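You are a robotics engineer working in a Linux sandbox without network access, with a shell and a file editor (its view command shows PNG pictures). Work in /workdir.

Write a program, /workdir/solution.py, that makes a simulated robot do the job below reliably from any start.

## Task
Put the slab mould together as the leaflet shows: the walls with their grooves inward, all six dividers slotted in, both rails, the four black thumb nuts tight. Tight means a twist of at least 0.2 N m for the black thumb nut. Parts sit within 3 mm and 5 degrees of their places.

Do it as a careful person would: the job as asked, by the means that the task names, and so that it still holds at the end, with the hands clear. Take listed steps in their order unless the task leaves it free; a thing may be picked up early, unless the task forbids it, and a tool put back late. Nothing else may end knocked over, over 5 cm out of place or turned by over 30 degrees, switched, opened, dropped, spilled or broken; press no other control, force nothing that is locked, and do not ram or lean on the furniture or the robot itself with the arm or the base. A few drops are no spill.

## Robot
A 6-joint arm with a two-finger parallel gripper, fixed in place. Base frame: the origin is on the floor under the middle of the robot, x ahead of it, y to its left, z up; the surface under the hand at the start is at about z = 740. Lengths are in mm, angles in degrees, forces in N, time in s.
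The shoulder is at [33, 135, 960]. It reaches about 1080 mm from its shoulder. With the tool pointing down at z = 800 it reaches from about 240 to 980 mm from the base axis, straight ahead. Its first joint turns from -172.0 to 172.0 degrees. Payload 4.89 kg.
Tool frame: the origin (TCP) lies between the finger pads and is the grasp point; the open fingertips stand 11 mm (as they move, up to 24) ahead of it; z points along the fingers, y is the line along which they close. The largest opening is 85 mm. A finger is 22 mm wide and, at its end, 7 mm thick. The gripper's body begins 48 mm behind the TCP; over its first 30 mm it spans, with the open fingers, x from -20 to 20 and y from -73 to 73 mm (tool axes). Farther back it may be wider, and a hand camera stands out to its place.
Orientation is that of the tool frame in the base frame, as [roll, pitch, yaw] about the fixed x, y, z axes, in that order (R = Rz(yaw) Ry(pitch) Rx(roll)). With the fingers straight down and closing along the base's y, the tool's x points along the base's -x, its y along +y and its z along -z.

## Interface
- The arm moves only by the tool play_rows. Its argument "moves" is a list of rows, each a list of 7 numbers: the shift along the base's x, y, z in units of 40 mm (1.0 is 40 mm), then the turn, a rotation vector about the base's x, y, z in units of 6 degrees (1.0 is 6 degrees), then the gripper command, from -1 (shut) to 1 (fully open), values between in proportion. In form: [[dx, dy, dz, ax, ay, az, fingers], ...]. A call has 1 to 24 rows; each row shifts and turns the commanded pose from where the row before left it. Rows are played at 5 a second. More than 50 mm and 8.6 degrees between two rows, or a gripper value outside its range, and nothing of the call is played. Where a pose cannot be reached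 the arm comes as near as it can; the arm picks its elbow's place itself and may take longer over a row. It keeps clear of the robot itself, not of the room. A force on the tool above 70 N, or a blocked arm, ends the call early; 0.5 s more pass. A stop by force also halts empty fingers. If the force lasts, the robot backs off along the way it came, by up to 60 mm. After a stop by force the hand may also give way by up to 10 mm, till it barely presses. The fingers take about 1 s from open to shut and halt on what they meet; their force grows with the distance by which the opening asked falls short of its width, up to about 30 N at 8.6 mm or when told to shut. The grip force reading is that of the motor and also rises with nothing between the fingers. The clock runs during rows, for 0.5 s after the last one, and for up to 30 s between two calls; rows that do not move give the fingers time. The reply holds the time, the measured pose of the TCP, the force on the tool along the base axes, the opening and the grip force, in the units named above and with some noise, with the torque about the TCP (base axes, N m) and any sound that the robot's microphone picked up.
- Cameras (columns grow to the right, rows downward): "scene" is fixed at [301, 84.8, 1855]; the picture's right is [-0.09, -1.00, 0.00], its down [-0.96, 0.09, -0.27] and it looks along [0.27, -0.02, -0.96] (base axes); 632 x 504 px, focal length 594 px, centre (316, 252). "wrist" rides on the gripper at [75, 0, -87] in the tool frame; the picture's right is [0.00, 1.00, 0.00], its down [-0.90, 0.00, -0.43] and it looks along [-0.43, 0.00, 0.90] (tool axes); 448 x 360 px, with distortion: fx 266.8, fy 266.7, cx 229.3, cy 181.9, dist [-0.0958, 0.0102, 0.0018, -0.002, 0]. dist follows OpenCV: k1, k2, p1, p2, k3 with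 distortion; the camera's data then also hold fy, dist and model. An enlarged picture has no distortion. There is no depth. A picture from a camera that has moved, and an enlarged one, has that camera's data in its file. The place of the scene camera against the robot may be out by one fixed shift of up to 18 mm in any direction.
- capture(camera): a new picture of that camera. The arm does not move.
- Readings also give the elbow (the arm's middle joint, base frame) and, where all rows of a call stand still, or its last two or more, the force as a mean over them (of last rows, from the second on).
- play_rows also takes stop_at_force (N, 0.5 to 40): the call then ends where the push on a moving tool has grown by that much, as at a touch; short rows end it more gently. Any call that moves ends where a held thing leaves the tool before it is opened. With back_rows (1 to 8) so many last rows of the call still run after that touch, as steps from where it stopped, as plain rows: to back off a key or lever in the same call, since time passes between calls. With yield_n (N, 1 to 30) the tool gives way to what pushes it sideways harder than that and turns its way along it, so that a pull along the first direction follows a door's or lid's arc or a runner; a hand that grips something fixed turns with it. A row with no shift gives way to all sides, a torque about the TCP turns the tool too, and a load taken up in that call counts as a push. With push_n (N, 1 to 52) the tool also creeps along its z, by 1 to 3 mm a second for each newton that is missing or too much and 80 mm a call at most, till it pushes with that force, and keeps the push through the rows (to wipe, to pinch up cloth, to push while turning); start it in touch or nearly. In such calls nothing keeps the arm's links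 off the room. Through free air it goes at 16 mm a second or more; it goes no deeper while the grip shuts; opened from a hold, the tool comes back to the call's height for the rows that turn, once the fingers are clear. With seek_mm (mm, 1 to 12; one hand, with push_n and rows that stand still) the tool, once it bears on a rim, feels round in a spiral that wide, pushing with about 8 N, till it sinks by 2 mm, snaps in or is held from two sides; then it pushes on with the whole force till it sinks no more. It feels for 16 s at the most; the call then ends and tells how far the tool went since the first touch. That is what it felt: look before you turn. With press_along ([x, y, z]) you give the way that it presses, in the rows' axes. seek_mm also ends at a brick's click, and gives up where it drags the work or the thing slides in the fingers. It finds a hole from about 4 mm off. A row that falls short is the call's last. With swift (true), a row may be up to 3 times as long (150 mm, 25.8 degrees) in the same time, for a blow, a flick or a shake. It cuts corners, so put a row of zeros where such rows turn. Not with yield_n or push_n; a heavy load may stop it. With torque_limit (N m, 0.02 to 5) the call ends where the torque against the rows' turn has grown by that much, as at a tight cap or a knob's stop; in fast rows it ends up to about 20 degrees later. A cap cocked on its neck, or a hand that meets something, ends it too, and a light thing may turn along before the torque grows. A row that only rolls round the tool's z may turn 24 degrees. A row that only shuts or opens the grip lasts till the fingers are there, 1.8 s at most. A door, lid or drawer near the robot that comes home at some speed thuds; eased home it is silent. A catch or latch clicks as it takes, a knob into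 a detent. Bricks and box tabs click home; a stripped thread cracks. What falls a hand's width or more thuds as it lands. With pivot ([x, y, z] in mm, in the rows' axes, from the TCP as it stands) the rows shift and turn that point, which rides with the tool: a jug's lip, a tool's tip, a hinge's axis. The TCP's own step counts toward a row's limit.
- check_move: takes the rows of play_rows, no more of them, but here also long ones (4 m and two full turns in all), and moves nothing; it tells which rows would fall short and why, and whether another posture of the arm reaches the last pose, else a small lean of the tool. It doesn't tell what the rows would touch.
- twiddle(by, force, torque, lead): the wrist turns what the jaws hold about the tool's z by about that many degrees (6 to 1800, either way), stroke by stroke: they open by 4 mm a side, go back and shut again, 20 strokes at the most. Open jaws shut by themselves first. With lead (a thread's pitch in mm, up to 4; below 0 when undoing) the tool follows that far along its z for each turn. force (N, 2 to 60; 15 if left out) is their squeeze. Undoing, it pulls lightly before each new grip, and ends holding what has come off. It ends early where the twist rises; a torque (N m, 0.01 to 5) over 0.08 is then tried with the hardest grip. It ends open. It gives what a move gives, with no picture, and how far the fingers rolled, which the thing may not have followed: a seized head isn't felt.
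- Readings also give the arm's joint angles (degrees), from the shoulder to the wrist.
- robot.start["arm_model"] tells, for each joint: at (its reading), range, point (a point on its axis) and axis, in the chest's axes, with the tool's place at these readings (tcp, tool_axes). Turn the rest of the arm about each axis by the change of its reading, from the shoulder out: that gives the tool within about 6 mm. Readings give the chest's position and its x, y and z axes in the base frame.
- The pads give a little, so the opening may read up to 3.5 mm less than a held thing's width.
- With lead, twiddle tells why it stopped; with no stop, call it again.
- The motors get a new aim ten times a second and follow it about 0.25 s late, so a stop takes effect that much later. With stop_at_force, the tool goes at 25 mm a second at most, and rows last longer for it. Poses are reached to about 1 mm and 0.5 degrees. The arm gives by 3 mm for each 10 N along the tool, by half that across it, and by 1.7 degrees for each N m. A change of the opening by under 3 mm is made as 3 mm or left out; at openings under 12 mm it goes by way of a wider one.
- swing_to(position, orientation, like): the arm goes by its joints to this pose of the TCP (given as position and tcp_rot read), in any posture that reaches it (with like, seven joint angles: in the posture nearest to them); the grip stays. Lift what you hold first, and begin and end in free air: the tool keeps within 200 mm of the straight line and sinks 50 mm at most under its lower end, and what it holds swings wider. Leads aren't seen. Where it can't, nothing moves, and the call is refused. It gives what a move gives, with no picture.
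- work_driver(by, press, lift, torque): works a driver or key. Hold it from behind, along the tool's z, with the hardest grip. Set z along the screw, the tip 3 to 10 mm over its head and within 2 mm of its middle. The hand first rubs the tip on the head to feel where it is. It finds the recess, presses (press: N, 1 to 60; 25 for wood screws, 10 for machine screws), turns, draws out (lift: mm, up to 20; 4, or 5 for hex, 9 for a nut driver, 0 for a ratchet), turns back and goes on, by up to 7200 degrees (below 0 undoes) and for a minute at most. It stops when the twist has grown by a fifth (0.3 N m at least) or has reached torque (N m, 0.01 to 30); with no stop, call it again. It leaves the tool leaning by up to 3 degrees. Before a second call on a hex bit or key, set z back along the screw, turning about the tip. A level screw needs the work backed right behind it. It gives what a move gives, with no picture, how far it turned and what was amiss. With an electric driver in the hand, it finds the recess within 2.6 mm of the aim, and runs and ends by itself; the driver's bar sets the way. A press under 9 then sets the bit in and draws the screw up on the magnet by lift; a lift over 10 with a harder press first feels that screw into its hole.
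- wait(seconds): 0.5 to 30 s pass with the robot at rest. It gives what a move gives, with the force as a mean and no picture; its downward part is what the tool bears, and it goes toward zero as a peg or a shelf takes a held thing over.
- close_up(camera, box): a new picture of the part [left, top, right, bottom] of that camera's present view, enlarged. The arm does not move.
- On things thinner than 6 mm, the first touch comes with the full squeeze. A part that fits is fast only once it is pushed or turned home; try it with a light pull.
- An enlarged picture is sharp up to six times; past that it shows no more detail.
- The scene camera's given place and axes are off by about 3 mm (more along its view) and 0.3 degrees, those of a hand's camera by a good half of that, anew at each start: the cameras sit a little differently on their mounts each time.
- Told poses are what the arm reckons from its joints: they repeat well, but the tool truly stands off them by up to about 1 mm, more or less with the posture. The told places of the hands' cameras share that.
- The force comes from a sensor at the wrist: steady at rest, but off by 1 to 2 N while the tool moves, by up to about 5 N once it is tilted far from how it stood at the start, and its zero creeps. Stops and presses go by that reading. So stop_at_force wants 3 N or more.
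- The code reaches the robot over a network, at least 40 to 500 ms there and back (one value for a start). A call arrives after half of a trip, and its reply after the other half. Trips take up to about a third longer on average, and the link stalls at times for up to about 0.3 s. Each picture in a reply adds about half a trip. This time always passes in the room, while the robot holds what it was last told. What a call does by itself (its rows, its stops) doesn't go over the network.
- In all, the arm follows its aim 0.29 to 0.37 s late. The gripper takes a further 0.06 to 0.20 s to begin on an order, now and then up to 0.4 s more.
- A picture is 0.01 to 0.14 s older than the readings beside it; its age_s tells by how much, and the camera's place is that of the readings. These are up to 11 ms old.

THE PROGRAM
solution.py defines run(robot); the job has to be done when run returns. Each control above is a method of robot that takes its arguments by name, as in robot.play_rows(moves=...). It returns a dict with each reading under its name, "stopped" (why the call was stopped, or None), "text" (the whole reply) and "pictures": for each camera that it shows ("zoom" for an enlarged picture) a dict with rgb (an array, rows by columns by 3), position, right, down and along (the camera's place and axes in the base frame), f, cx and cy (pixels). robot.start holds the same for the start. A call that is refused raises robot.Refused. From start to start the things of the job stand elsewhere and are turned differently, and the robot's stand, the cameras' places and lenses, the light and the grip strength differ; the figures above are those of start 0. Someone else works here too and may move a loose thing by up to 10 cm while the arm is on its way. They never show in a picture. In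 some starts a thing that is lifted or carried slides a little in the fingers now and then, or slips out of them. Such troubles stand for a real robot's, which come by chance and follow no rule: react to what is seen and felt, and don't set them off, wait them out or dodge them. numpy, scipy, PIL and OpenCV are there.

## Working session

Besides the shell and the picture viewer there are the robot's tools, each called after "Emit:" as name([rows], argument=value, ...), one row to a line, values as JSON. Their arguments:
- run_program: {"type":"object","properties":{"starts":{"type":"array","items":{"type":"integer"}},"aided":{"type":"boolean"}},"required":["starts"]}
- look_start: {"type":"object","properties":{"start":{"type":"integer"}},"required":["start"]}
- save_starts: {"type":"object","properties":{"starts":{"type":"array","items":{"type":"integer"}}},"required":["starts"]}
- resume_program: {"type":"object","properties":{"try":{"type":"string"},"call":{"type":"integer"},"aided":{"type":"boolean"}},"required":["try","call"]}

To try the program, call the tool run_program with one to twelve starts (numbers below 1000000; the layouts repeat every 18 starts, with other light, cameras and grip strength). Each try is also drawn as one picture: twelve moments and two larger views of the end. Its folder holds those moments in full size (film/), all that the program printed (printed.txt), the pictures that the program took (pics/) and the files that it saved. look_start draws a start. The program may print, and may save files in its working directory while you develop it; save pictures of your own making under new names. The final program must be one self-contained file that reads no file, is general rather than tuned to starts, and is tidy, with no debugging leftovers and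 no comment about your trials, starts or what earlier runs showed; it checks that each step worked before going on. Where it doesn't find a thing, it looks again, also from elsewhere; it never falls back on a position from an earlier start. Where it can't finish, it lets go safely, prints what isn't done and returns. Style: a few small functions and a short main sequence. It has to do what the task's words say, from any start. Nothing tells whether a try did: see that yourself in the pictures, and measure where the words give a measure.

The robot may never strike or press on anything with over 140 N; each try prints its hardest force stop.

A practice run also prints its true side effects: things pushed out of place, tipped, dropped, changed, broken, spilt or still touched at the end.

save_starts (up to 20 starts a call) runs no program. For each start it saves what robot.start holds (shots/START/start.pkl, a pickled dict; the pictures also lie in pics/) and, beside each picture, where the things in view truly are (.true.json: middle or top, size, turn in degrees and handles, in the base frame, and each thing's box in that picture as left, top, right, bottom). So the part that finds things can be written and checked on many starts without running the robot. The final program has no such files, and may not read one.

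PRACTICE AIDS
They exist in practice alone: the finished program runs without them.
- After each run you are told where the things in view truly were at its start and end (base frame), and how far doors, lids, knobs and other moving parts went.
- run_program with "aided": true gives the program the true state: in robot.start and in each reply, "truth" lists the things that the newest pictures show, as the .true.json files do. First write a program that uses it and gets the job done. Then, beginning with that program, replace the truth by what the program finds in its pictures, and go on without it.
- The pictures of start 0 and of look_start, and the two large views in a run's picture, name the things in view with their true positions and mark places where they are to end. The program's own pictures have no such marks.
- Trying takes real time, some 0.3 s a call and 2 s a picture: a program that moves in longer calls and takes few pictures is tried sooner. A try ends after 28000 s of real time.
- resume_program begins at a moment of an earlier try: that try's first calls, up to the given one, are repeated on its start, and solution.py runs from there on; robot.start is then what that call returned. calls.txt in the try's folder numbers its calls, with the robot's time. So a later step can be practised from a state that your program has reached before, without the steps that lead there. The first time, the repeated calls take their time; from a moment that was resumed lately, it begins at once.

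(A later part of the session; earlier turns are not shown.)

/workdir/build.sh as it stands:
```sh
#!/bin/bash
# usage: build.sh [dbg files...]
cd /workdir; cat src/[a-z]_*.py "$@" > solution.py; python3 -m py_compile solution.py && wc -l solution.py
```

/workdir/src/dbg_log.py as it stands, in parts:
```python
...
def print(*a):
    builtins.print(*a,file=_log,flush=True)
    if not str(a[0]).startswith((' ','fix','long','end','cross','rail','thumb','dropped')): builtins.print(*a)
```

```bash
cd /workdir && cat src/dbg_log.py src/dbg_draw.py src/dbg_drop.py src/dbg_nonut.py tmp/lg.py; ls runs | tail -30
```

```text
import os,time
np.set_printoptions(suppress=True,linewidth=200)
_fit=fit; _n=[0]
def fit(pieces,T,views,blockers,sigma):
    T2,share=_fit(pieces,T,views,blockers,sigma)
    if views and views[0].f>300 and (SAVE_ALL or share<0.7):
        _n[0]+=1
        cv2.imwrite('fit%03d_%s_%02d.jpg'%(_n[0],pieces[-1][0].name.replace(' ','')+str(len(pieces)),int(share*99)),montage([overlay(pieces,T2,v,blockers) for v in views],3))
    return T2,share
SAVE_ALL=False
import sys,builtins
_log=open('log.txt','w')
def print(*a):
    builtins.print(*a,file=_log,flush=True)
    if not str(a[0]).startswith((' ','fix','long','end','cross','rail','thumb','dropped')): builtins.print(*a)


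def overlay(pieces,T,view,blockers=(),sc=1,span=0.4):
    im=cv2.resize(np.clip(view.rgb,0,255).astype(np.uint8)[...,::-1],None,fx=sc,fy=sc,interpolation=cv2.INTER_CUBIC)
    for t in traces_of(pieces,T,[view],blockers,1.0):
        at,w=t.pick(T,span)
        for uv,a,ww,mm in zip(t.uv,at,w,t.mm):
            ok=ww>0.3 and abs(a)<max(0.4/mm,1)
            p=(uv+0.5)*sc-0.5
            cv2.circle(im,(int(p[0]*16),int(p[1]*16)),12,(0,200,0) if ok else (0,0,255),-1,cv2.LINE_AA,4)
    return im
def montage(ims,cols):
    H=max(i.shape[0] for i in ims);W=max(i.shape[1] for i in ims)
    o=np.zeros(((len(ims)+cols-1)//cols*H,cols*W,3),np.uint8)
    for k,i in enumerate(ims): o[k//cols*H:k//cols*H+i.shape[0],k%cols*W:k%cols*W+i.shape[1]]=i
    return o


import pickle
def pack(vs): return [dict(rgb=cv2.imencode('.png',v.rgb.astype(np.uint8))[1],told=v.told,f=v.f,centre=v.centre) for v in vs]
def run(robot):
    start=int(os.getcwd().split('start')[-1]); rng=np.random.default_rng(start)
    job=Job(robot); arm=job.arm; LOG=[]; TR=[]
    cu=robot.close_up
    def close_up(**k):
        r=cu(**k); TR.extend(r.get('truth',[])); return r
    robot.close_up=close_up
    job.survey()
    todo=[(shape,seat,mate,slide) for shape,seats,mate,slide in STEPS for seat in seats]
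    build=(0,1,2,3,4,5,6,7,9,12,12,12)[start%12]
    def record(shape,near):
        job.held=None; arm.opening=85.; TR.clear(); views=[]
        for turn,dx,dy in ((0,40,-120),(0,40,0),(0,40,120),(180,-40,120),(180,-40,0),(180,-40,-120)):
            views+=job.view_from_above(np.r_[near[:2],TABLE]+job.board[:3,:2]@(dx,dy),turn)
        known=[T for s,T in job.loose if s is shape]+[job.base@p for s,p in job.placed if s is shape]
        ts=[t for t in TR if t['name'].endswith(shape.name) and not any(norm(np.array(t['centre'])-apply(K,(0,0,-shape.size[2]/2)))<9 for K in known+FALLEN)]
        t=min(ts,key=lambda t:norm(np.array(t['centre'])-near)) if ts else None; close=[]
        print('dropped',shape.name,t and (t['centre'],t['tilt'],(np.array(t['centre'])-near)[:2].round(),apply(inv(job.base),t['centre']).round()))
        if t:
            for turn,dx,dy in ((0,30,-90),(0,30,90),(180,-30,0)):
                if job.view_from_above(np.r_[t['centre'][:2],TABLE]+job.board[:3,:2]@(dx,dy),turn):
                    uv=arm.pixels([t['centre']])[0]; tile=np.array([448,360])/(6 if shape is NUT else 2)
                    c=np.clip(uv-tile/2,0,[448,360]-tile); close.append(arm.picture(np.r_[c,c+tile]))
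            FALLEN.append(pose(*t['centre'])@pose(z=shape.size[2]/2))
        LOG.append(dict(name=shape.name,near=near,truth=t,views=pack(views),close=pack(close),fix=arm.fix,grey=arm.grey,base=job.base,board=job.board,room=job.room,
            loose=[(s.name,T) for s,T in job.loose],placed=[(s.name,T) for s,T in job.placed],stands=job.stands,foot=arm.foot))
        pickle.dump(LOG,open('log.pkl','wb'))
    FALLEN=[]; drops=0
    for k,(shape,seat,mate,slide) in enumerate(todo):
        print(shape.name,k,arm.state['clock'])
        try:
            if k<build and not drops: job.fit_part(shape,seat,mate,slide); continue
            if drops>=7: break
            drops+=1
            job.pick(shape,seat)
            tool=min((job.base@w@inv(job.grip) for w in ways_round(shape,seat)),key=lambda T:abs(arm.joints(T)[1]))
            a,b=job.lane(above(arm.pose)),job.lane(above(tool))
            rows=arm.rows([above(arm.pose),a,*arm.between(a,b)]); n=int(len(rows)*(rng.uniform(.7,1) if drops==1 else rng.uniform(.15,.8)))
            rows=rows[:n+4]
            for r in range(max(n-3,1),len(rows)): rows[r]=rows[r][:6]+[(shape.size[1]+14)/42.5-1]
            arm.opening=shape.size[1]+14; arm.play(rows[-24:] if len(rows)<=24 else rows); raise Trouble('test drop')
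        except Trouble as e:
            print(' ',e)
            if str(e)!='test drop': drops+=1
            if job.holding() and str(e)!='test drop': arm.move(above(arm.pose))
            near=job.lost.pop()[1] if job.lost else arm.pose[:3,3].copy()
            arm.move(above(arm.pose)); arm.grip(85.)
            try: record(shape,near)
            except Trouble as e: print('record failed',e); return


del STEPS[-1]
import sys,re
# condensed log
for f in sys.argv[1:]:
    print('==',f); out=''
    for l in open(f+'/log.txt'):
        l=l.rstrip()
        nums=[float(x) for x in re.findall(r'-?\d+\.?\d*(?:e[-+]?\d+)?',l)]
        if l.startswith('  held'):
            fr=nums[0:6]
            out+=' H(%g,%g,%g|%.2f)'%(round(fr[0],1),round(fr[2],1),round(fr[4],1),nums[6]) if max(abs(fr[0]),abs(fr[2]),abs(fr[4])*1.5)>2 or nums[6]<.7 else ' h'
        elif l.startswith('  grip'):
            g=' g(%s)'%','.join(l.split()[3:-1])
            if not out.endswith(g) and g[3:].split(',')[1:3]!=['0','0']: out+=g
        elif l.startswith('  sides'): out+=' sd%.1f'%abs(nums[0]-nums[1])
        elif l.startswith('  loose'): out+=' L%s'%l[l.rindex('[')+1:l.rindex(']')].replace(' ','')
        elif l.startswith('  closed'): out+=' w%.1f'%nums[0]
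        elif l.startswith('  mould'): out+=' m' if nums[6]>.8 and max(map(abs,nums[:2]))<1.2 else ' M(%g,%g,%.2f)'%(nums[0],nums[1],nums[6])
        elif l.startswith('  settle'): out+=' s%d'%nums[-1]
        elif l.startswith('  press'): out+=' p%g%s'%(nums[0],'?' if 'True' in l else '')
        elif l.startswith('  lower'): out+=' z%g%s'%(round(nums[5],1),'' if 'True' in l else '!')
        elif l.startswith('  seen'): out+=' S(%.2f dz%g p%g)'%(nums[4],nums[7],nums[9]) if nums[4]<.75 or abs(nums[7])>1.5 else ''
        elif l.startswith('  '): out+=' <'+l.strip()+'>'
        elif l.startswith('fix'): out+=' fix%g'%max(nums[12:])
        elif l.startswith('dropped'): out+=' D'+re.sub(r'array|\s','',l[l.find('('):] if '(' in l else 'None')[:90]
        else: out+='\n'+l[:110]
    print(out)
023_start64
023_start70
023_start71
024_start54
024_start56
024_start57
024_start62
024_start64
024_start70
024_start72
024_start73
024_start74
024_start75
025_start0
025_start18
025_start36
025_start72
025_start90
026_start120
026_start121
026_start122
026_start123
026_start124
026_start125
026_start126
026_start127
026_start128
026_start129
026_start130
026_start131
```

```bash
cd /workdir && sed -i "s/'thumb','dropped'))/'thumb','dropped','step'))/" src/dbg_log.py && cat > tmp/lg.py <<'EOF'
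import sys,re
# condensed log
for f in sys.argv[1:]:
    print('==',f); out=''
    for l in open(f+'/log.txt'):
        l=l.rstrip()
        nums=[float(x) for x in re.findall(r'-?\d+\.?\d*(?:e[-+]?\d+)?',l.replace('float64',''))]
        if l.startswith('  held'):
            fr=nums[0:6]
            out+=' H(%g,%g,%g|%.2f)'%(round(fr[0],1),round(fr[2],1),round(fr[4],1),nums[6]) if max(abs(fr[0]),abs(fr[2]),abs(fr[4])*1.5)>2 or nums[6]<.7 else ' h'
        elif l.startswith('  grip'):
            g=' g(r%g,c%g,w%g,%s,t%g)'%(nums[0],nums[1],nums[2],'T' if 'True' in l else 'F',nums[3])
            if not out.endswith(g) and (nums[1]>2.5 or 'False' in l): out+=g
        elif l.startswith('  sides'): out+=' sd%.1f'%abs(nums[0]-nums[1]) if abs(nums[0]-nums[1])<1 else ''
        elif l.startswith('  loose'): out+=' L%g'%nums[6] if nums[6]<.9 else ''
        elif l.startswith('  closed'): out+=' w%.1f'%nums[0]
        elif l.startswith('  mould'): out+=' m' if nums[6]>.8 and max(map(abs,nums[:2]))<1.2 else ' M(%g,%g,%.2f)'%(nums[0],nums[1],nums[6])
        elif l.startswith('  settle'): out+=' s%d'%nums[-1] if nums[-1]>5 else ''
        elif l.startswith('  press'): out+=' p%g%s'%(nums[0],'' if 'True' in l else '?')
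        elif l.startswith('  lower'): out+=' z%g%s'%(round(nums[5],1),'' if 'True' in l else '!')
        elif l.startswith('  seen'): out+=' S(%.2f)'%(nums[4]) if nums[4]<.75 else ''
        elif l.startswith('  twiddle'): out+=' tw(%g%s)'%(nums[2],'T' if 'torque asked' in l else '' if 'None' in l else l[l.index(']')+1:][:60])
        elif l.startswith('  '): out+=' <'+re.sub(r'\s+',' ',l.strip())[:120]+'>'
        elif l.startswith('fix'): out+=' fix%g'%max(nums[12:])
        elif l.startswith('step'): out+='\n'+''.join(w[0] for w in l.split()[1:-1]).upper()+' %d'%nums[-1]
        else: out+='\n   !'+l[:130]
    print(out)
EOF
./build.sh src/dbg_draw.py src/dbg_log.py; cp -r src bak/src_027
```

```text
1443 solution.py
```

Emit:
run_program(starts=[132,133,134,135,136,137,138,139,140,141,142,143], aided=true)

```text
start 132: the program ran to its end; ended at 1962 s after 936 calls; force stops 0; side effects: none; picture: runs/027_start132/film.png
truly, at the start (base frame, mm): slab mould base middle [606.0, -152.0, 784.0], turned 93.0 degrees; long wall middle [316.0, 45.0, 762.0], turned -116.0 degrees; end wall middle [709.0, -439.0, 762.0], turned -88.0 degrees; long divider middle [611.0, -452.0, 769.0], turned -100.0 degrees; clamp rail middle [652.0, 134.0, 756.0], turned -72.0 degrees; long wall middle [550.0, 184.0, 762.0], turned 81.0 degrees; end wall middle [878.0, -484.0, 762.0], turned 153.0 degrees; long divider middle [644.0, -458.0, 769.0], turned -100.0 degrees; clamp rail middle [704.0, 150.0, 756.0], turned -72.0 degrees; cross divider middle [477.0, -428.0, 769.0], turned -100.0 degrees; cross divider middle [511.0, -434.0, 769.0], turned -100.0 degrees; cross divider middle [544.0, -440.0, 769.0], turned -100.0 degrees; cross divider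 middle [578.0, -446.0, 769.0], turned -100.0 degrees; black thumb nut middle [850.0, 200.0, 748.0], turned 1.0 degrees; black thumb nut middle [678.0, 305.0, 748.0], turned 95.0 degrees; black thumb nut middle [753.0, 289.0, 748.0], turned 130.0 degrees
truly, at the end (base frame, mm): slab mould base middle [605.0, -151.0, 784.0], turned 93.0 degrees; long wall middle [696.0, -147.0, 782.0], turned -87.0 degrees; end wall middle [600.0, -35.0, 782.0], turned 3.0 degrees; long divider middle [579.0, -154.0, 782.0], turned -87.0 degrees; clamp rail middle [599.0, -35.0, 809.0], turned 3.0 degrees; long wall middle [513.0, -156.0, 782.0], turned 93.0 degrees; end wall middle [611.0, -267.0, 782.0], turned -177.0 degrees; long divider middle [633.0, -150.0, 782.0], turned 93.0 degrees; clamp rail middle [610.0, -267.0, 809.0], turned 3.0 degrees; cross divider middle [609.0, -218.0, 782.0], turned 4.0 degrees; cross divider middle [602.0, -85.0, 782.0], turned 4.0 degrees; cross divider middle [605.0, -130.0, 782.0], turned 4.0 degrees; cross divider middle [607.0, -174.0, 782.0], turned 4.0 degrees; black thumb nut middle [703.0, -263.0, 822.0], turned -72.0 degrees; black thumb nut middle [517.0, -272.0, 822.0], turned -7.0 degrees; black thumb nut middle [693.0, -31.0, 822.0], turned 49.0 degrees
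The mould is together and its nuts are tight.

start 133: the program ran to its end; ended at 1673 s after 752 calls; force stops 0; side effects: none; picture: runs/027_start133/film.png
truly, at the start (base frame, mm): slab mould base middle [561.0, -196.0, 784.0], turned 3.0 degrees; long wall middle [639.0, 129.0, 762.0], turned -81.0 degrees; end wall middle [804.0, -496.0, 762.0], turned -59.0 degrees; long divider middle [642.0, -448.0, 769.0], turned -63.0 degrees; clamp rail middle [751.0, 143.0, 756.0], turned -75.0 degrees; long wall middle [448.0, 99.0, 762.0], turned 88.0 degrees; end wall middle [813.0, -249.0, 762.0], turned -108.0 degrees; long divider middle [672.0, -433.0, 769.0], turned -63.0 degrees; clamp rail middle [803.0, 157.0, 756.0], turned -75.0 degrees; cross divider middle [521.0, -510.0, 769.0], turned -63.0 degrees; cross divider middle [551.0, -495.0, 769.0], turned -63.0 degrees; cross divider middle [581.0, -479.0, 769.0], turned -63.0 degrees; cross divider middle [612.0, -464.0, 769.0], turned -63.0 degrees; black thumb nut middle [813.0, -127.0, 748.0], turned 178.0 degrees; black thumb nut middle [888.0, -20.0, 748.0], turned 11.0 degrees; black thumb nut middle [885.0, -218.0, 748.0], turned -140.0 degrees
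truly, at the end (base frame, mm): slab mould base middle [560.0, -194.0, 784.0], turned 3.0 degrees; long wall middle [564.0, -285.0, 782.0], turned -178.0 degrees; end wall middle [445.0, -199.0, 782.0], turned 92.0 degrees; long divider middle [562.0, -221.0, 782.0], turned 2.0 degrees; clamp rail middle [676.0, -188.0, 809.0], turned -88.0 degrees; long wall middle [556.0, -103.0, 782.0], turned 3.0 degrees; end wall middle [676.0, -189.0, 782.0], turned -88.0 degrees; long divider middle [559.0, -167.0, 782.0], turned 2.0 degrees; clamp rail middle [445.0, -200.0, 809.0], turned -87.0 degrees; cross divider middle [495.0, -197.0, 782.0], turned -87.0 degrees; cross divider middle [626.0, -192.0, 782.0], turned -87.0 degrees; cross divider middle [538.0, -195.0, 782.0], turned -87.0 degrees; cross divider middle [583.0, -193.0, 782.0], turned -87.0 degrees; black thumb nut middle [448.0, -293.0, 822.0], turned 108.0 degrees; black thumb nut middle [680.0, -282.0, 822.0], turned -55.0 degrees; black thumb nut middle [672.0, -96.0, 822.0], turned -178.0 degrees
The mould is together and its nuts are tight.

start 134: the program ran to its end; ended at 1957 s after 919 calls; force stops 0; side effects: none; picture: runs/027_start134/film.png
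truly, at the start (base frame, mm): slab mould base middle [418.0, -188.0, 784.0], turned -6.0 degrees; long wall middle [356.0, 265.0, 762.0], turned 142.0 degrees; end wall middle [342.0, -476.0, 762.0], turned 136.0 degrees; long divider middle [639.0, -441.0, 769.0], turned -94.0 degrees; clamp rail middle [645.0, 121.0, 756.0], turned -89.0 degrees; long wall middle [507.0, 111.0, 762.0], turned 94.0 degrees; end wall middle [882.0, -374.0, 762.0], turned -3.0 degrees; long divider middle [673.0, -443.0, 769.0], turned -94.0 degrees; clamp rail middle [699.0, 122.0, 756.0], turned -89.0 degrees; cross divider middle [504.0, -432.0, 769.0], turned -94.0 degrees; cross divider middle [538.0, -434.0, 769.0], turned -94.0 degrees; cross divider middle [572.0, -436.0, 769.0], turned -94.0 degrees; cross divider middle [605.0, -438.0, 769.0], turned -94.0 degrees; black thumb nut middle [692.0, 426.0, 748.0], turned -128.0 degrees; black thumb nut middle [871.0, 209.0, 748.0], turned 171.0 degrees; black thumb nut middle [758.0, 169.0, 748.0], turned -71.0 degrees
truly, at the end (base frame, mm): slab mould base middle [416.0, -186.0, 784.0], turned -6.0 degrees; long wall middle [426.0, -95.0, 782.0], turned -6.0 degrees; end wall middle [301.0, -174.0, 782.0], turned 84.0 degrees; long divider middle [414.0, -213.0, 782.0], turned -6.0 degrees; clamp rail middle [301.0, -174.0, 809.0], turned -96.0 degrees; long wall middle [407.0, -276.0, 782.0], turned 174.0 degrees; end wall middle [532.0, -197.0, 782.0], turned -96.0 degrees; long divider middle [419.0, -159.0, 782.0], turned -6.0 degrees; clamp rail middle [532.0, -197.0, 809.0], turned -96.0 degrees; cross divider middle [395.0, -185.0, 782.0], turned -96.0 degrees; cross divider middle [482.0, -193.0, 782.0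], turned 84.0 degrees; cross divider middle [438.0, -189.0, 782.0], turned -96.0 degrees; cross divider middle [351.0, -180.0, 782.0], turned -96.0 degrees; black thumb nut middle [311.0, -81.0, 822.0], turned 166.0 degrees; black thumb nut middle [522.0, -291.0, 822.0], turned 78.0 degrees; black thumb nut middle [291.0, -267.0, 822.0], turned 178.0 degrees
The mould is together and its nuts are tight.

start 135: the program ran to its end; ended at 1856 s after 767 calls; force stops 0; side effects: none; picture: runs/027_start135/film.png
truly, at the start (base frame, mm): slab mould base middle [537.0, -104.0, 784.0], turned -91.0 degrees; long wall middle [355.0, 279.0, 762.0], turned -127.0 degrees; end wall middle [674.0, -416.0, 762.0], turned -104.0 degrees; long divider middle [528.0, -404.0, 769.0], turned -108.0 degrees; clamp rail middle [620.0, 166.0, 756.0], turned -90.0 degrees; long wall middle [530.0, 225.0, 762.0], turned 104.0 degrees; end wall middle [830.0, -409.0, 762.0], turned -163.0 degrees; long divider middle [561.0, -414.0, 769.0], turned -108.0 degrees; clamp rail middle [674.0, 166.0, 756.0], turned -90.0 degrees; cross divider middle [399.0, -360.0, 769.0], turned -108.0 degrees; cross divider middle [432.0, -371.0, 769.0], turned -108.0 degrees; cross divider middle [464.0, -382.0, 769.0], turned -108.0 degrees; cross divider middle [496.0, -393.0, 769.0], turned -108.0 degrees; black thumb nut middle [863.0, 288.0, 748.0], turned -70.0 degrees; black thumb nut middle [626.0, 400.0, 748.0], turned -51.0 degrees; black thumb nut middle [790.0, 204.0, 748.0], turned 153.0 degrees
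truly, at the end (base frame, mm): slab mould base middle [536.0, -103.0, 784.0], turned -91.0 degrees; long wall middle [627.0, -105.0, 782.0], turned -91.0 degrees; end wall middle [539.0, 13.0, 782.0], turned -1.0 degrees; long divider middle [510.0, -102.0, 782.0], turned -91.0 degrees; clamp rail middle [539.0, 12.0, 809.0], turned 179.0 degrees; long wall middle [445.0, -101.0, 782.0], turned 89.0 degrees; end wall middle [534.0, -219.0, 782.0], turned 179.0 degrees; long divider middle [564.0, -105.0, 782.0], turned -91.0 degrees; clamp rail middle [534.0, -219.0, 809.0], turned 179.0 degrees; cross divider middle [538.0, -37.0, 782.0], turned -2.0 degrees; cross divider middle [537.0, -82.0, 782.0], turned -2.0 degrees; cross divider middle [537.0, -126.0, 782.0], turned -3.0 degrees; cross divider middle [535.0, -169.0, 782.0], turned -3.0 degrees; black thumb nut middle [440.0, -217.0, 822.0], turned -161.0 degrees; black thumb nut middle [632.0, 10.0, 822.0], turned -116.0 degrees; black thumb nut middle [445.0, 15.0, 822.0], turned 28.0 degrees
The mould is together and its nuts are tight.

start 136: the program ran to its end; ended at 1769 s after 803 calls; force stops 0; side effects: none; picture: runs/027_start136/film.png
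truly, at the start (base frame, mm): slab mould base middle [620.0, -68.0, 784.0], turned -81.0 degrees; long wall middle [549.0, 307.0, 762.0], turned -95.0 degrees; end wall middle [704.0, -342.0, 762.0], turned -71.0 degrees; long divider middle [536.0, -367.0, 769.0], turned -96.0 degrees; clamp rail middle [627.0, 267.0, 756.0], turned -96.0 degrees; long wall middle [379.0, 107.0, 762.0], turned 89.0 degrees; end wall middle [861.0, -341.0, 762.0], turned -159.0 degrees; long divider middle [570.0, -370.0, 769.0], turned -96.0 degrees; clamp rail middle [680.0, 262.0, 756.0], turned -96.0 degrees; cross divider middle [401.0, -353.0, 769.0], turned -96.0 degrees; cross divider middle [435.0, -356.0, 769.0], turned -96.0 degrees; cross divider middle [468.0, -360.0, 769.0], turned -96.0 degrees; cross divider middle [502.0, -363.0, 769.0], turned -96.0 degrees; black thumb nut middle [631.0, 407.0, 748.0], turned 114.0 degrees; black thumb nut middle [833.0, 261.0, 748.0], turned -78.0 degrees; black thumb nut middle [648.0, 463.0, 748.0], turned -95.0 degrees
truly, at the end (base frame, mm): slab mould base middle [619.0, -67.0, 784.0], turned -81.0 degrees; long wall middle [710.0, -53.0, 782.0], turned -81.0 degrees; end wall middle [602.0, 48.0, 782.0], turned 9.0 degrees; long divider middle [647.0, -64.0, 782.0], turned -81.0 degrees; clamp rail middle [637.0, -182.0, 809.0], turned -171.0 degrees; long wall middle [530.0, -81.0, 782.0], turned 99.0 degrees; end wall middle [638.0, -182.0, 782.0], turned -171.0 degrees; long divider middle [594.0, -72.0, 782.0], turned -81.0 degrees; clamp rail middle [601.0, 47.0, 809.0], turned -171.0 degrees; cross divider middle [631.0, -133.0, 782.0], turned 9.0 degrees; cross divider middle [611.0, -2.0, 782.0], turned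 9.0 degrees; cross divider middle [624.0, -90.0, 782.0], turned 9.0 degrees; cross divider middle [617.0, -47.0, 782.0], turned 9.0 degrees; black thumb nut middle [509.0, 33.0, 822.0], turned 62.0 degrees; black thumb nut middle [730.0, -167.0, 822.0], turned 95.0 degrees; black thumb nut middle [693.0, 62.0, 822.0], turned 178.0 degrees
The mould is together and its nuts are tight.

start 137: the program ran to its end; ended at 1834 s after 791 calls; force stops 0; side effects: none; picture: runs/027_start137/film.png
truly, at the start (base frame, mm): slab mould base middle [619.0, 144.0, 784.0], turned -179.0 degrees; long wall middle [416.0, 471.0, 762.0], turned -39.0 degrees; end wall middle [790.0, -137.0, 762.0], turned -92.0 degrees; long divider middle [627.0, -135.0, 769.0], turned -85.0 degrees; clamp rail middle [648.0, 475.0, 756.0], turned -78.0 degrees; long wall middle [577.0, 501.0, 762.0], turned 90.0 degrees; end wall middle [936.0, -144.0, 762.0], turned -25.0 degrees; long divider middle [660.0, -132.0, 769.0], turned -85.0 degrees; clamp rail middle [701.0, 486.0, 756.0], turned -78.0 degrees; cross divider middle [491.0, -148.0, 769.0], turned -85.0 degrees; cross divider middle [525.0, -145.0, 769.0], turned -85.0 degrees; cross divider middle [559.0, -141.0, 769.0], turned -85.0 degrees; cross divider middle [593.0, -138.0, 769.0], turned -85.0 degrees; black thumb nut middle [808.0, 575.0, 748.0], turned 69.0 degrees; black thumb nut middle [680.0, 319.0, 748.0], turned 70.0 degrees; black thumb nut middle [618.0, 312.0, 748.0], turned -9.0 degrees
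truly, at the end (base frame, mm): slab mould base middle [617.0, 143.0, 784.0], turned -179.0 degrees; long wall middle [619.0, 53.0, 782.0], turned -179.0 degrees; end wall middle [734.0, 146.0, 782.0], turned -89.0 degrees; long divider middle [618.0, 117.0, 782.0], turned 1.0 degrees; clamp rail middle [733.0, 146.0, 809.0], turned 91.0 degrees; long wall middle [616.0, 235.0, 782.0], turned 1.0 degrees; end wall middle [502.0, 141.0, 782.0], turned 91.0 degrees; long divider middle [618.0, 171.0, 782.0], turned 1.0 degrees; clamp rail middle [501.0, 141.0, 809.0], turned 91.0 degrees; cross divider middle [551.0, 142.0, 782.0], turned 90.0 degrees; cross divider middle [684.0, 146.0, 782.0], turned 90.0 degrees; cross divider middle [595.0, 144.0, 782.0], turned 90.0 degrees; cross divider middle [640.0, 145.0, 782.0], turned 90.0 degrees; black thumb nut middle [735.0, 53.0, 822.0], turned -145.0 degrees; black thumb nut middle [499.0, 234.0, 822.0], turned -24.0 degrees; black thumb nut middle [731.0, 239.0, 822.0], turned 111.0 degrees
The mould is together and its nuts are tight.

start 138: the program ran to its end; ended at 1706 s after 818 calls; force stops 0; side effects: none; picture: runs/027_start138/film.png
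truly, at the start (base frame, mm): slab mould base middle [620.0, -82.0, 784.0], turned -6.0 degrees; long wall middle [470.0, 286.0, 762.0], turned -107.0 degrees; end wall middle [772.0, -374.0, 762.0], turned -70.0 degrees; long divider middle [652.0, -350.0, 769.0], turned -73.0 degrees; clamp rail middle [716.0, 250.0, 756.0], turned -90.0 degrees; long wall middle [600.0, 213.0, 762.0], turned -86.0 degrees; end wall middle [886.0, -382.0, 762.0], turned 71.0 degrees; long divider middle [685.0, -340.0, 769.0], turned -73.0 degrees; clamp rail middle [770.0, 250.0, 756.0], turned -90.0 degrees; cross divider middle [522.0, -389.0, 769.0], turned -73.0 degrees; cross divider middle [555.0, -380.0, 769.0], turned -73.0 degrees; cross divider middle [587.0, -370.0, 769.0], turned -73.0 degrees; cross divider middle [620.0, -360.0, 769.0], turned -73.0 degrees; black thumb nut middle [724.0, 85.0, 748.0], turned 26.0 degrees; black thumb nut middle [793.0, 424.0, 748.0], turned 72.0 degrees; black thumb nut middle [673.0, 411.0, 748.0], turned -6.0 degrees
truly, at the end (base frame, mm): slab mould base middle [619.0, -81.0, 784.0], turned -6.0 degrees; long wall middle [628.0, 10.0, 782.0], turned -6.0 degrees; end wall middle [504.0, -70.0, 782.0], turned 85.0 degrees; long divider middle [621.0, -55.0, 782.0], turned -6.0 degrees; clamp rail middle [504.0, -70.0, 809.0], turned 84.0 degrees; long wall middle [611.0, -172.0, 782.0], turned 174.0 degrees; end wall middle [735.0, -92.0, 782.0], turned -95.0 degrees; long divider middle [617.0, -109.0, 782.0], turned -6.0 degrees; clamp rail middle [735.0, -93.0, 809.0], turned 84.0 degrees; cross divider middle [684.0, -88.0, 782.0], turned -94.0 degrees; cross divider middle [554.0, -76.0, 782.0], turned -94.0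 degrees; cross divider middle [641.0, -84.0, 782.0], turned -94.0 degrees; cross divider middle [597.0, -79.0, 782.0], turned -94.0 degrees; black thumb nut middle [744.0, 0.0, 822.0], turned -74.0 degrees; black thumb nut middle [513.0, 24.0, 822.0], turned -143.0 degrees; black thumb nut middle [726.0, -186.0, 822.0], turned -109.0 degrees
The mould is together and its nuts are tight.

start 139: the program ran to its end; ended at 1829 s after 841 calls; force stops 0; side effects: none; picture: runs/027_start139/film.png
truly, at the start (base frame, mm): slab mould base middle [590.0, -15.0, 784.0], turned -173.0 degrees; long wall middle [496.0, 290.0, 762.0], turned -72.0 degrees; end wall middle [754.0, -258.0, 762.0], turned -78.0 degrees; long divider middle [652.0, -333.0, 769.0], turned -101.0 degrees; clamp rail middle [666.0, 322.0, 756.0], turned -97.0 degrees; long wall middle [585.0, 347.0, 762.0], turned 92.0 degrees; end wall middle [872.0, -351.0, 762.0], turned -44.0 degrees; long divider middle [685.0, -339.0, 769.0], turned -101.0 degrees; clamp rail middle [720.0, 316.0, 756.0], turned -97.0 degrees; cross divider middle [519.0, -306.0, 769.0], turned -101.0 degrees; cross divider middle [552.0, -313.0, 769.0], turned -101.0 degrees; cross divider middle [585.0, -319.0, 769.0], turned -101.0 degrees; cross divider middle [619.0, -326.0, 769.0], turned -101.0 degrees; black thumb nut middle [754.0, 158.0, 748.0], turned 34.0 degrees; black thumb nut middle [836.0, 207.0, 748.0], turned -36.0 degrees; black thumb nut middle [869.0, 271.0, 748.0], turned -135.0 degrees
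truly, at the end (base frame, mm): slab mould base middle [589.0, -14.0, 784.0], turned -173.0 degrees; long wall middle [579.0, 77.0, 782.0], turned 7.0 degrees; end wall middle [705.0, -1.0, 782.0], turned -83.0 degrees; long divider middle [588.0, 13.0, 782.0], turned 7.0 degrees; clamp rail middle [705.0, 1.0, 809.0], turned 97.0 degrees; long wall middle [600.0, -104.0, 782.0], turned -173.0 degrees; end wall middle [474.0, -28.0, 782.0], turned 97.0 degrees; long divider middle [594.0, -41.0, 782.0], turned 7.0 degrees; clamp rail middle [474.0, -27.0, 809.0], turned 97.0 degrees; cross divider middle [613.0, -12.0, 782.0], turned -83.0 degrees; cross divider middle [569.0, -16.0, 782.0], turned -83.0 degrees; cross divider middle [657.0, -7.0, 782.0], turned -83.0 degrees; cross divider middle [525.0, -22.0, 782.0], turned -83.0 degrees; black thumb nut middle [693.0, 93.0, 822.0], turned -152.0 degrees; black thumb nut middle [463.0, 65.0, 822.0], turned 178.0 degrees; black thumb nut middle [716.0, -93.0, 822.0], turned 20.0 degrees
The mould is together and its nuts are tight.

start 140: the program ran to its end; ended at 1823 s after 797 calls; force stops 0; side effects: none; picture: runs/027_start140/film.png
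truly, at the start (base frame, mm): slab mould base middle [597.0, -174.0, 784.0], turned -88.0 degrees; long wall middle [405.0, 119.0, 762.0], turned 130.0 degrees; end wall middle [775.0, -213.0, 762.0], turned 95.0 degrees; long divider middle [642.0, -480.0, 769.0], turned -56.0 degrees; clamp rail middle [636.0, 105.0, 756.0], turned -83.0 degrees; long wall middle [557.0, 183.0, 762.0], turned 92.0 degrees; end wall middle [857.0, -489.0, 762.0], turned 25.0 degrees; long divider middle [671.0, -462.0, 769.0], turned -56.0 degrees; clamp rail middle [690.0, 112.0, 756.0], turned -83.0 degrees; cross divider middle [529.0, -556.0, 769.0], turned -56.0 degrees; cross divider middle [557.0, -537.0, 769.0], turned -56.0 degrees; cross divider middle [586.0, -518.0, 769.0], turned -56.0 degrees; cross divider middle [614.0, -499.0, 769.0], turned -56.0 degrees; black thumb nut middle [772.0, -79.0, 748.0], turned 121.0 degrees; black thumb nut middle [789.0, 49.0, 748.0], turned -94.0 degrees; black thumb nut middle [552.0, 6.0, 748.0], turned -5.0 degrees
truly, at the end (base frame, mm): slab mould base middle [596.0, -173.0, 784.0], turned -88.0 degrees; long wall middle [506.0, -176.0, 782.0], turned 92.0 degrees; end wall middle [593.0, -57.0, 782.0], turned 2.0 degrees; long divider middle [625.0, -172.0, 782.0], turned -88.0 degrees; clamp rail middle [593.0, -57.0, 809.0], turned 2.0 degrees; long wall middle [688.0, -170.0, 782.0], turned -88.0 degrees; end wall middle [601.0, -289.0, 782.0], turned -178.0 degrees; long divider middle [571.0, -174.0, 782.0], turned -88.0 degrees; clamp rail middle [601.0, -290.0, 809.0], turned 2.0 degrees; cross divider middle [600.0, -238.0, 782.0], turned 2.0 degrees; cross divider middle [596.0, -107.0, 782.0], turned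 2.0 degrees; cross divider middle [598.0, -195.0, 782.0], turned 2.0 degrees; cross divider middle [597.0, -151.0, 782.0], turned 2.0 degrees; black thumb nut middle [499.0, -61.0, 822.0], turned 55.0 degrees; black thumb nut middle [507.0, -293.0, 822.0], turned 169.0 degrees; black thumb nut middle [694.0, -286.0, 822.0], turned 8.0 degrees
The mould is together and its nuts are tight.

start 141: the program ran to its end; ended at 2127 s after 829 calls; force stops 0; side effects: none; picture: runs/027_start141/film.png
truly, at the start (base frame, mm): slab mould base middle [514.0, -182.0, 784.0], turned -179.0 degrees; long wall middle [520.0, 100.0, 762.0], turned 123.0 degrees; end wall middle [818.0, -430.0, 762.0], turned 94.0 degrees; long divider middle [605.0, -545.0, 769.0], turned -102.0 degrees; clamp rail middle [717.0, 117.0, 756.0], turned -89.0 degrees; long wall middle [658.0, 115.0, 762.0], turned 88.0 degrees; end wall middle [754.0, -143.0, 762.0], turned -63.0 degrees; long divider middle [638.0, -552.0, 769.0], turned -102.0 degrees; clamp rail middle [771.0, 118.0, 756.0], turned -89.0 degrees; cross divider middle [472.0, -516.0, 769.0], turned -102.0 degrees; cross divider middle [505.0, -523.0, 769.0], turned -102.0 degrees; cross divider middle [538.0, -531.0, 769.0], turned -102.0 degrees; cross divider middle [572.0, -538.0, 769.0], turned -102.0 degrees; black thumb nut middle [964.0, 134.0, 748.0], turned -163.0 degrees; black thumb nut middle [854.0, 65.0, 748.0], turned 173.0 degrees; black thumb nut middle [910.0, 51.0, 748.0], turned -141.0 degrees
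truly, at the end (base frame, mm): slab mould base middle [513.0, -181.0, 784.0], turned -179.0 degrees; long wall middle [512.0, -90.0, 782.0], turned 1.0 degrees; end wall middle [398.0, -184.0, 782.0], turned 91.0 degrees; long divider middle [513.0, -155.0, 782.0], turned 1.0 degrees; clamp rail middle [629.0, -179.0, 809.0], turned -89.0 degrees; long wall middle [515.0, -272.0, 782.0], turned -179.0 degrees; end wall middle [630.0, -179.0, 782.0], turned -89.0 degrees; long divider middle [515.0, -209.0, 782.0], turned 1.0 degrees; clamp rail middle [397.0, -183.0, 809.0], turned -89.0 degrees; cross divider middle [535.0, -182.0, 782.0], turned -88.0 degrees; cross divider middle [492.0, -182.0, 782.0], turned -89.0 degrees; cross divider middle [580.0, -181.0, 782.0], turned -88.0 degrees; cross divider middle [448.0, -183.0, 782.0], turned -88.0 degrees; black thumb nut middle [631.0, -272.0, 822.0], turned -58.0 degrees; black thumb nut middle [399.0, -276.0, 822.0], turned 99.0 degrees; black thumb nut middle [627.0, -85.0, 822.0], turned 99.0 degrees
The mould is together and its nuts are tight.

start 142: the program ran to its end; ended at 2062 s after 880 calls; force stops 0; side effects: none; picture: runs/027_start142/film.png
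truly, at the start (base frame, mm): slab mould base middle [616.0, -276.0, 784.0], turned -166.0 degrees; long wall middle [512.0, -34.0, 762.0], turned -172.0 degrees; end wall middle [831.0, -488.0, 762.0], turned 86.0 degrees; long divider middle [734.0, -552.0, 769.0], turned -91.0 degrees; clamp rail middle [701.0, 69.0, 756.0], turned -91.0 degrees; long wall middle [964.0, 125.0, 762.0], turned 95.0 degrees; end wall middle [892.0, -552.0, 762.0], turned -90.0 degrees; long divider middle [768.0, -552.0, 769.0], turned -91.0 degrees; clamp rail middle [755.0, 69.0, 756.0], turned -91.0 degrees; cross divider middle [598.0, -550.0, 769.0], turned -91.0 degrees; cross divider middle [632.0, -550.0, 769.0], turned -91.0 degrees; cross divider middle [666.0, -551.0, 769.0], turned -91.0 degrees; cross divider middle [700.0, -551.0, 769.0], turned -91.0 degrees; black thumb nut middle [610.0, 185.0, 748.0], turned -94.0 degrees; black thumb nut middle [754.0, -87.0, 748.0], turned 129.0 degrees; black thumb nut middle [823.0, -146.0, 748.0], turned 2.0 degrees
truly, at the end (base frame, mm): slab mould base middle [615.0, -275.0, 784.0], turned -166.0 degrees; long wall middle [592.0, -187.0, 782.0], turned 14.0 degrees; end wall middle [727.0, -247.0, 782.0], turned -75.0 degrees; long divider middle [608.0, -250.0, 782.0], turned 14.0 degrees; clamp rail middle [727.0, -247.0, 809.0], turned -76.0 degrees; long wall middle [638.0, -364.0, 782.0], turned -166.0 degrees; end wall middle [503.0, -304.0, 782.0], turned 104.0 degrees; long divider middle [622.0, -302.0, 782.0], turned 14.0 degrees; clamp rail middle [502.0, -304.0, 809.0], turned -76.0 degrees; cross divider middle [636.0, -270.0, 782.0], turned -75.0 degrees; cross divider middle [594.0, -281.0, 782.0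], turned -75.0 degrees; cross divider middle [679.0, -260.0, 782.0], turned -75.0 degrees; cross divider middle [551.0, -292.0, 782.0], turned -75.0 degrees; black thumb nut middle [750.0, -337.0, 822.0], turned 57.0 degrees; black thumb nut middle [525.0, -395.0, 822.0], turned 41.0 degrees; black thumb nut middle [704.0, -156.0, 822.0], turned -55.0 degrees
The mould is together and its nuts are tight.

start 143: the program ran to its end; ended at 2090 s after 796 calls; force stops 0; side effects: none; picture: runs/027_start143/film.png
truly, at the start (base frame, mm): slab mould base middle [600.0, -397.0, 784.0], turned -147.0 degrees; long wall middle [519.0, -171.0, 762.0], turned 56.0 degrees; end wall middle [455.0, -661.0, 762.0], turned -136.0 degrees; long divider middle [366.0, -601.0, 769.0], turned -139.0 degrees; clamp rail middle [842.0, -170.0, 756.0], turned -136.0 degrees; long wall middle [1070.0, -255.0, 762.0], turned 128.0 degrees; end wall middle [505.0, -723.0, 762.0], turned -126.0 degrees; long divider middle [389.0, -627.0, 769.0], turned -139.0 degrees; clamp rail middle [879.0, -209.0, 756.0], turned -136.0 degrees; cross divider middle [277.0, -498.0, 769.0], turned -139.0 degrees; cross divider middle [300.0, -524.0, 769.0], turned -139.0 degrees; cross divider middle [322.0, -549.0, 769.0], turned -139.0 degrees; cross divider middle [344.0, -575.0, 769.0], turned -139.0 degrees; black thumb nut middle [764.0, -117.0, 748.0], turned 163.0 degrees; black thumb nut middle [797.0, -75.0, 748.0], turned 0.0 degrees; black thumb nut middle [669.0, -123.0, 748.0], turned -38.0 degrees
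truly, at the end (base frame, mm): slab mould base middle [599.0, -396.0, 784.0], turned -147.0 degrees; long wall middle [549.0, -319.0, 782.0], turned 33.0 degrees; end wall middle [696.0, -331.0, 782.0], turned -57.0 degrees; long divider middle [584.0, -373.0, 782.0], turned 33.0 degrees; clamp rail middle [696.0, -332.0, 809.0], turned 123.0 degrees; long wall middle [650.0, -471.0, 782.0], turned -147.0 degrees; end wall middle [502.0, -459.0, 782.0], turned 123.0 degrees; long divider middle [613.0, -418.0, 782.0], turned 33.0 degrees; clamp rail middle [502.0, -459.0, 809.0], turned 123.0 degrees; cross divider middle [543.0, -431.0, 782.0], turned -58.0 degrees; cross divider middle [654.0, -359.0, 782.0], turned -57.0 degrees; cross divider middle [581.0, -408.0, 782.0], turned -58.0 degrees; cross divider middle [617.0, -384.0, 782.0], turned -58.0 degrees; black thumb nut middle [451.0, -381.0, 822.0], turned 94.0 degrees; black thumb nut middle [748.0, -411.0, 822.0], turned -51.0 degrees; black thumb nut middle [646.0, -254.0, 822.0], turned -87.0 degrees
The mould is together and its nuts are tight.
```

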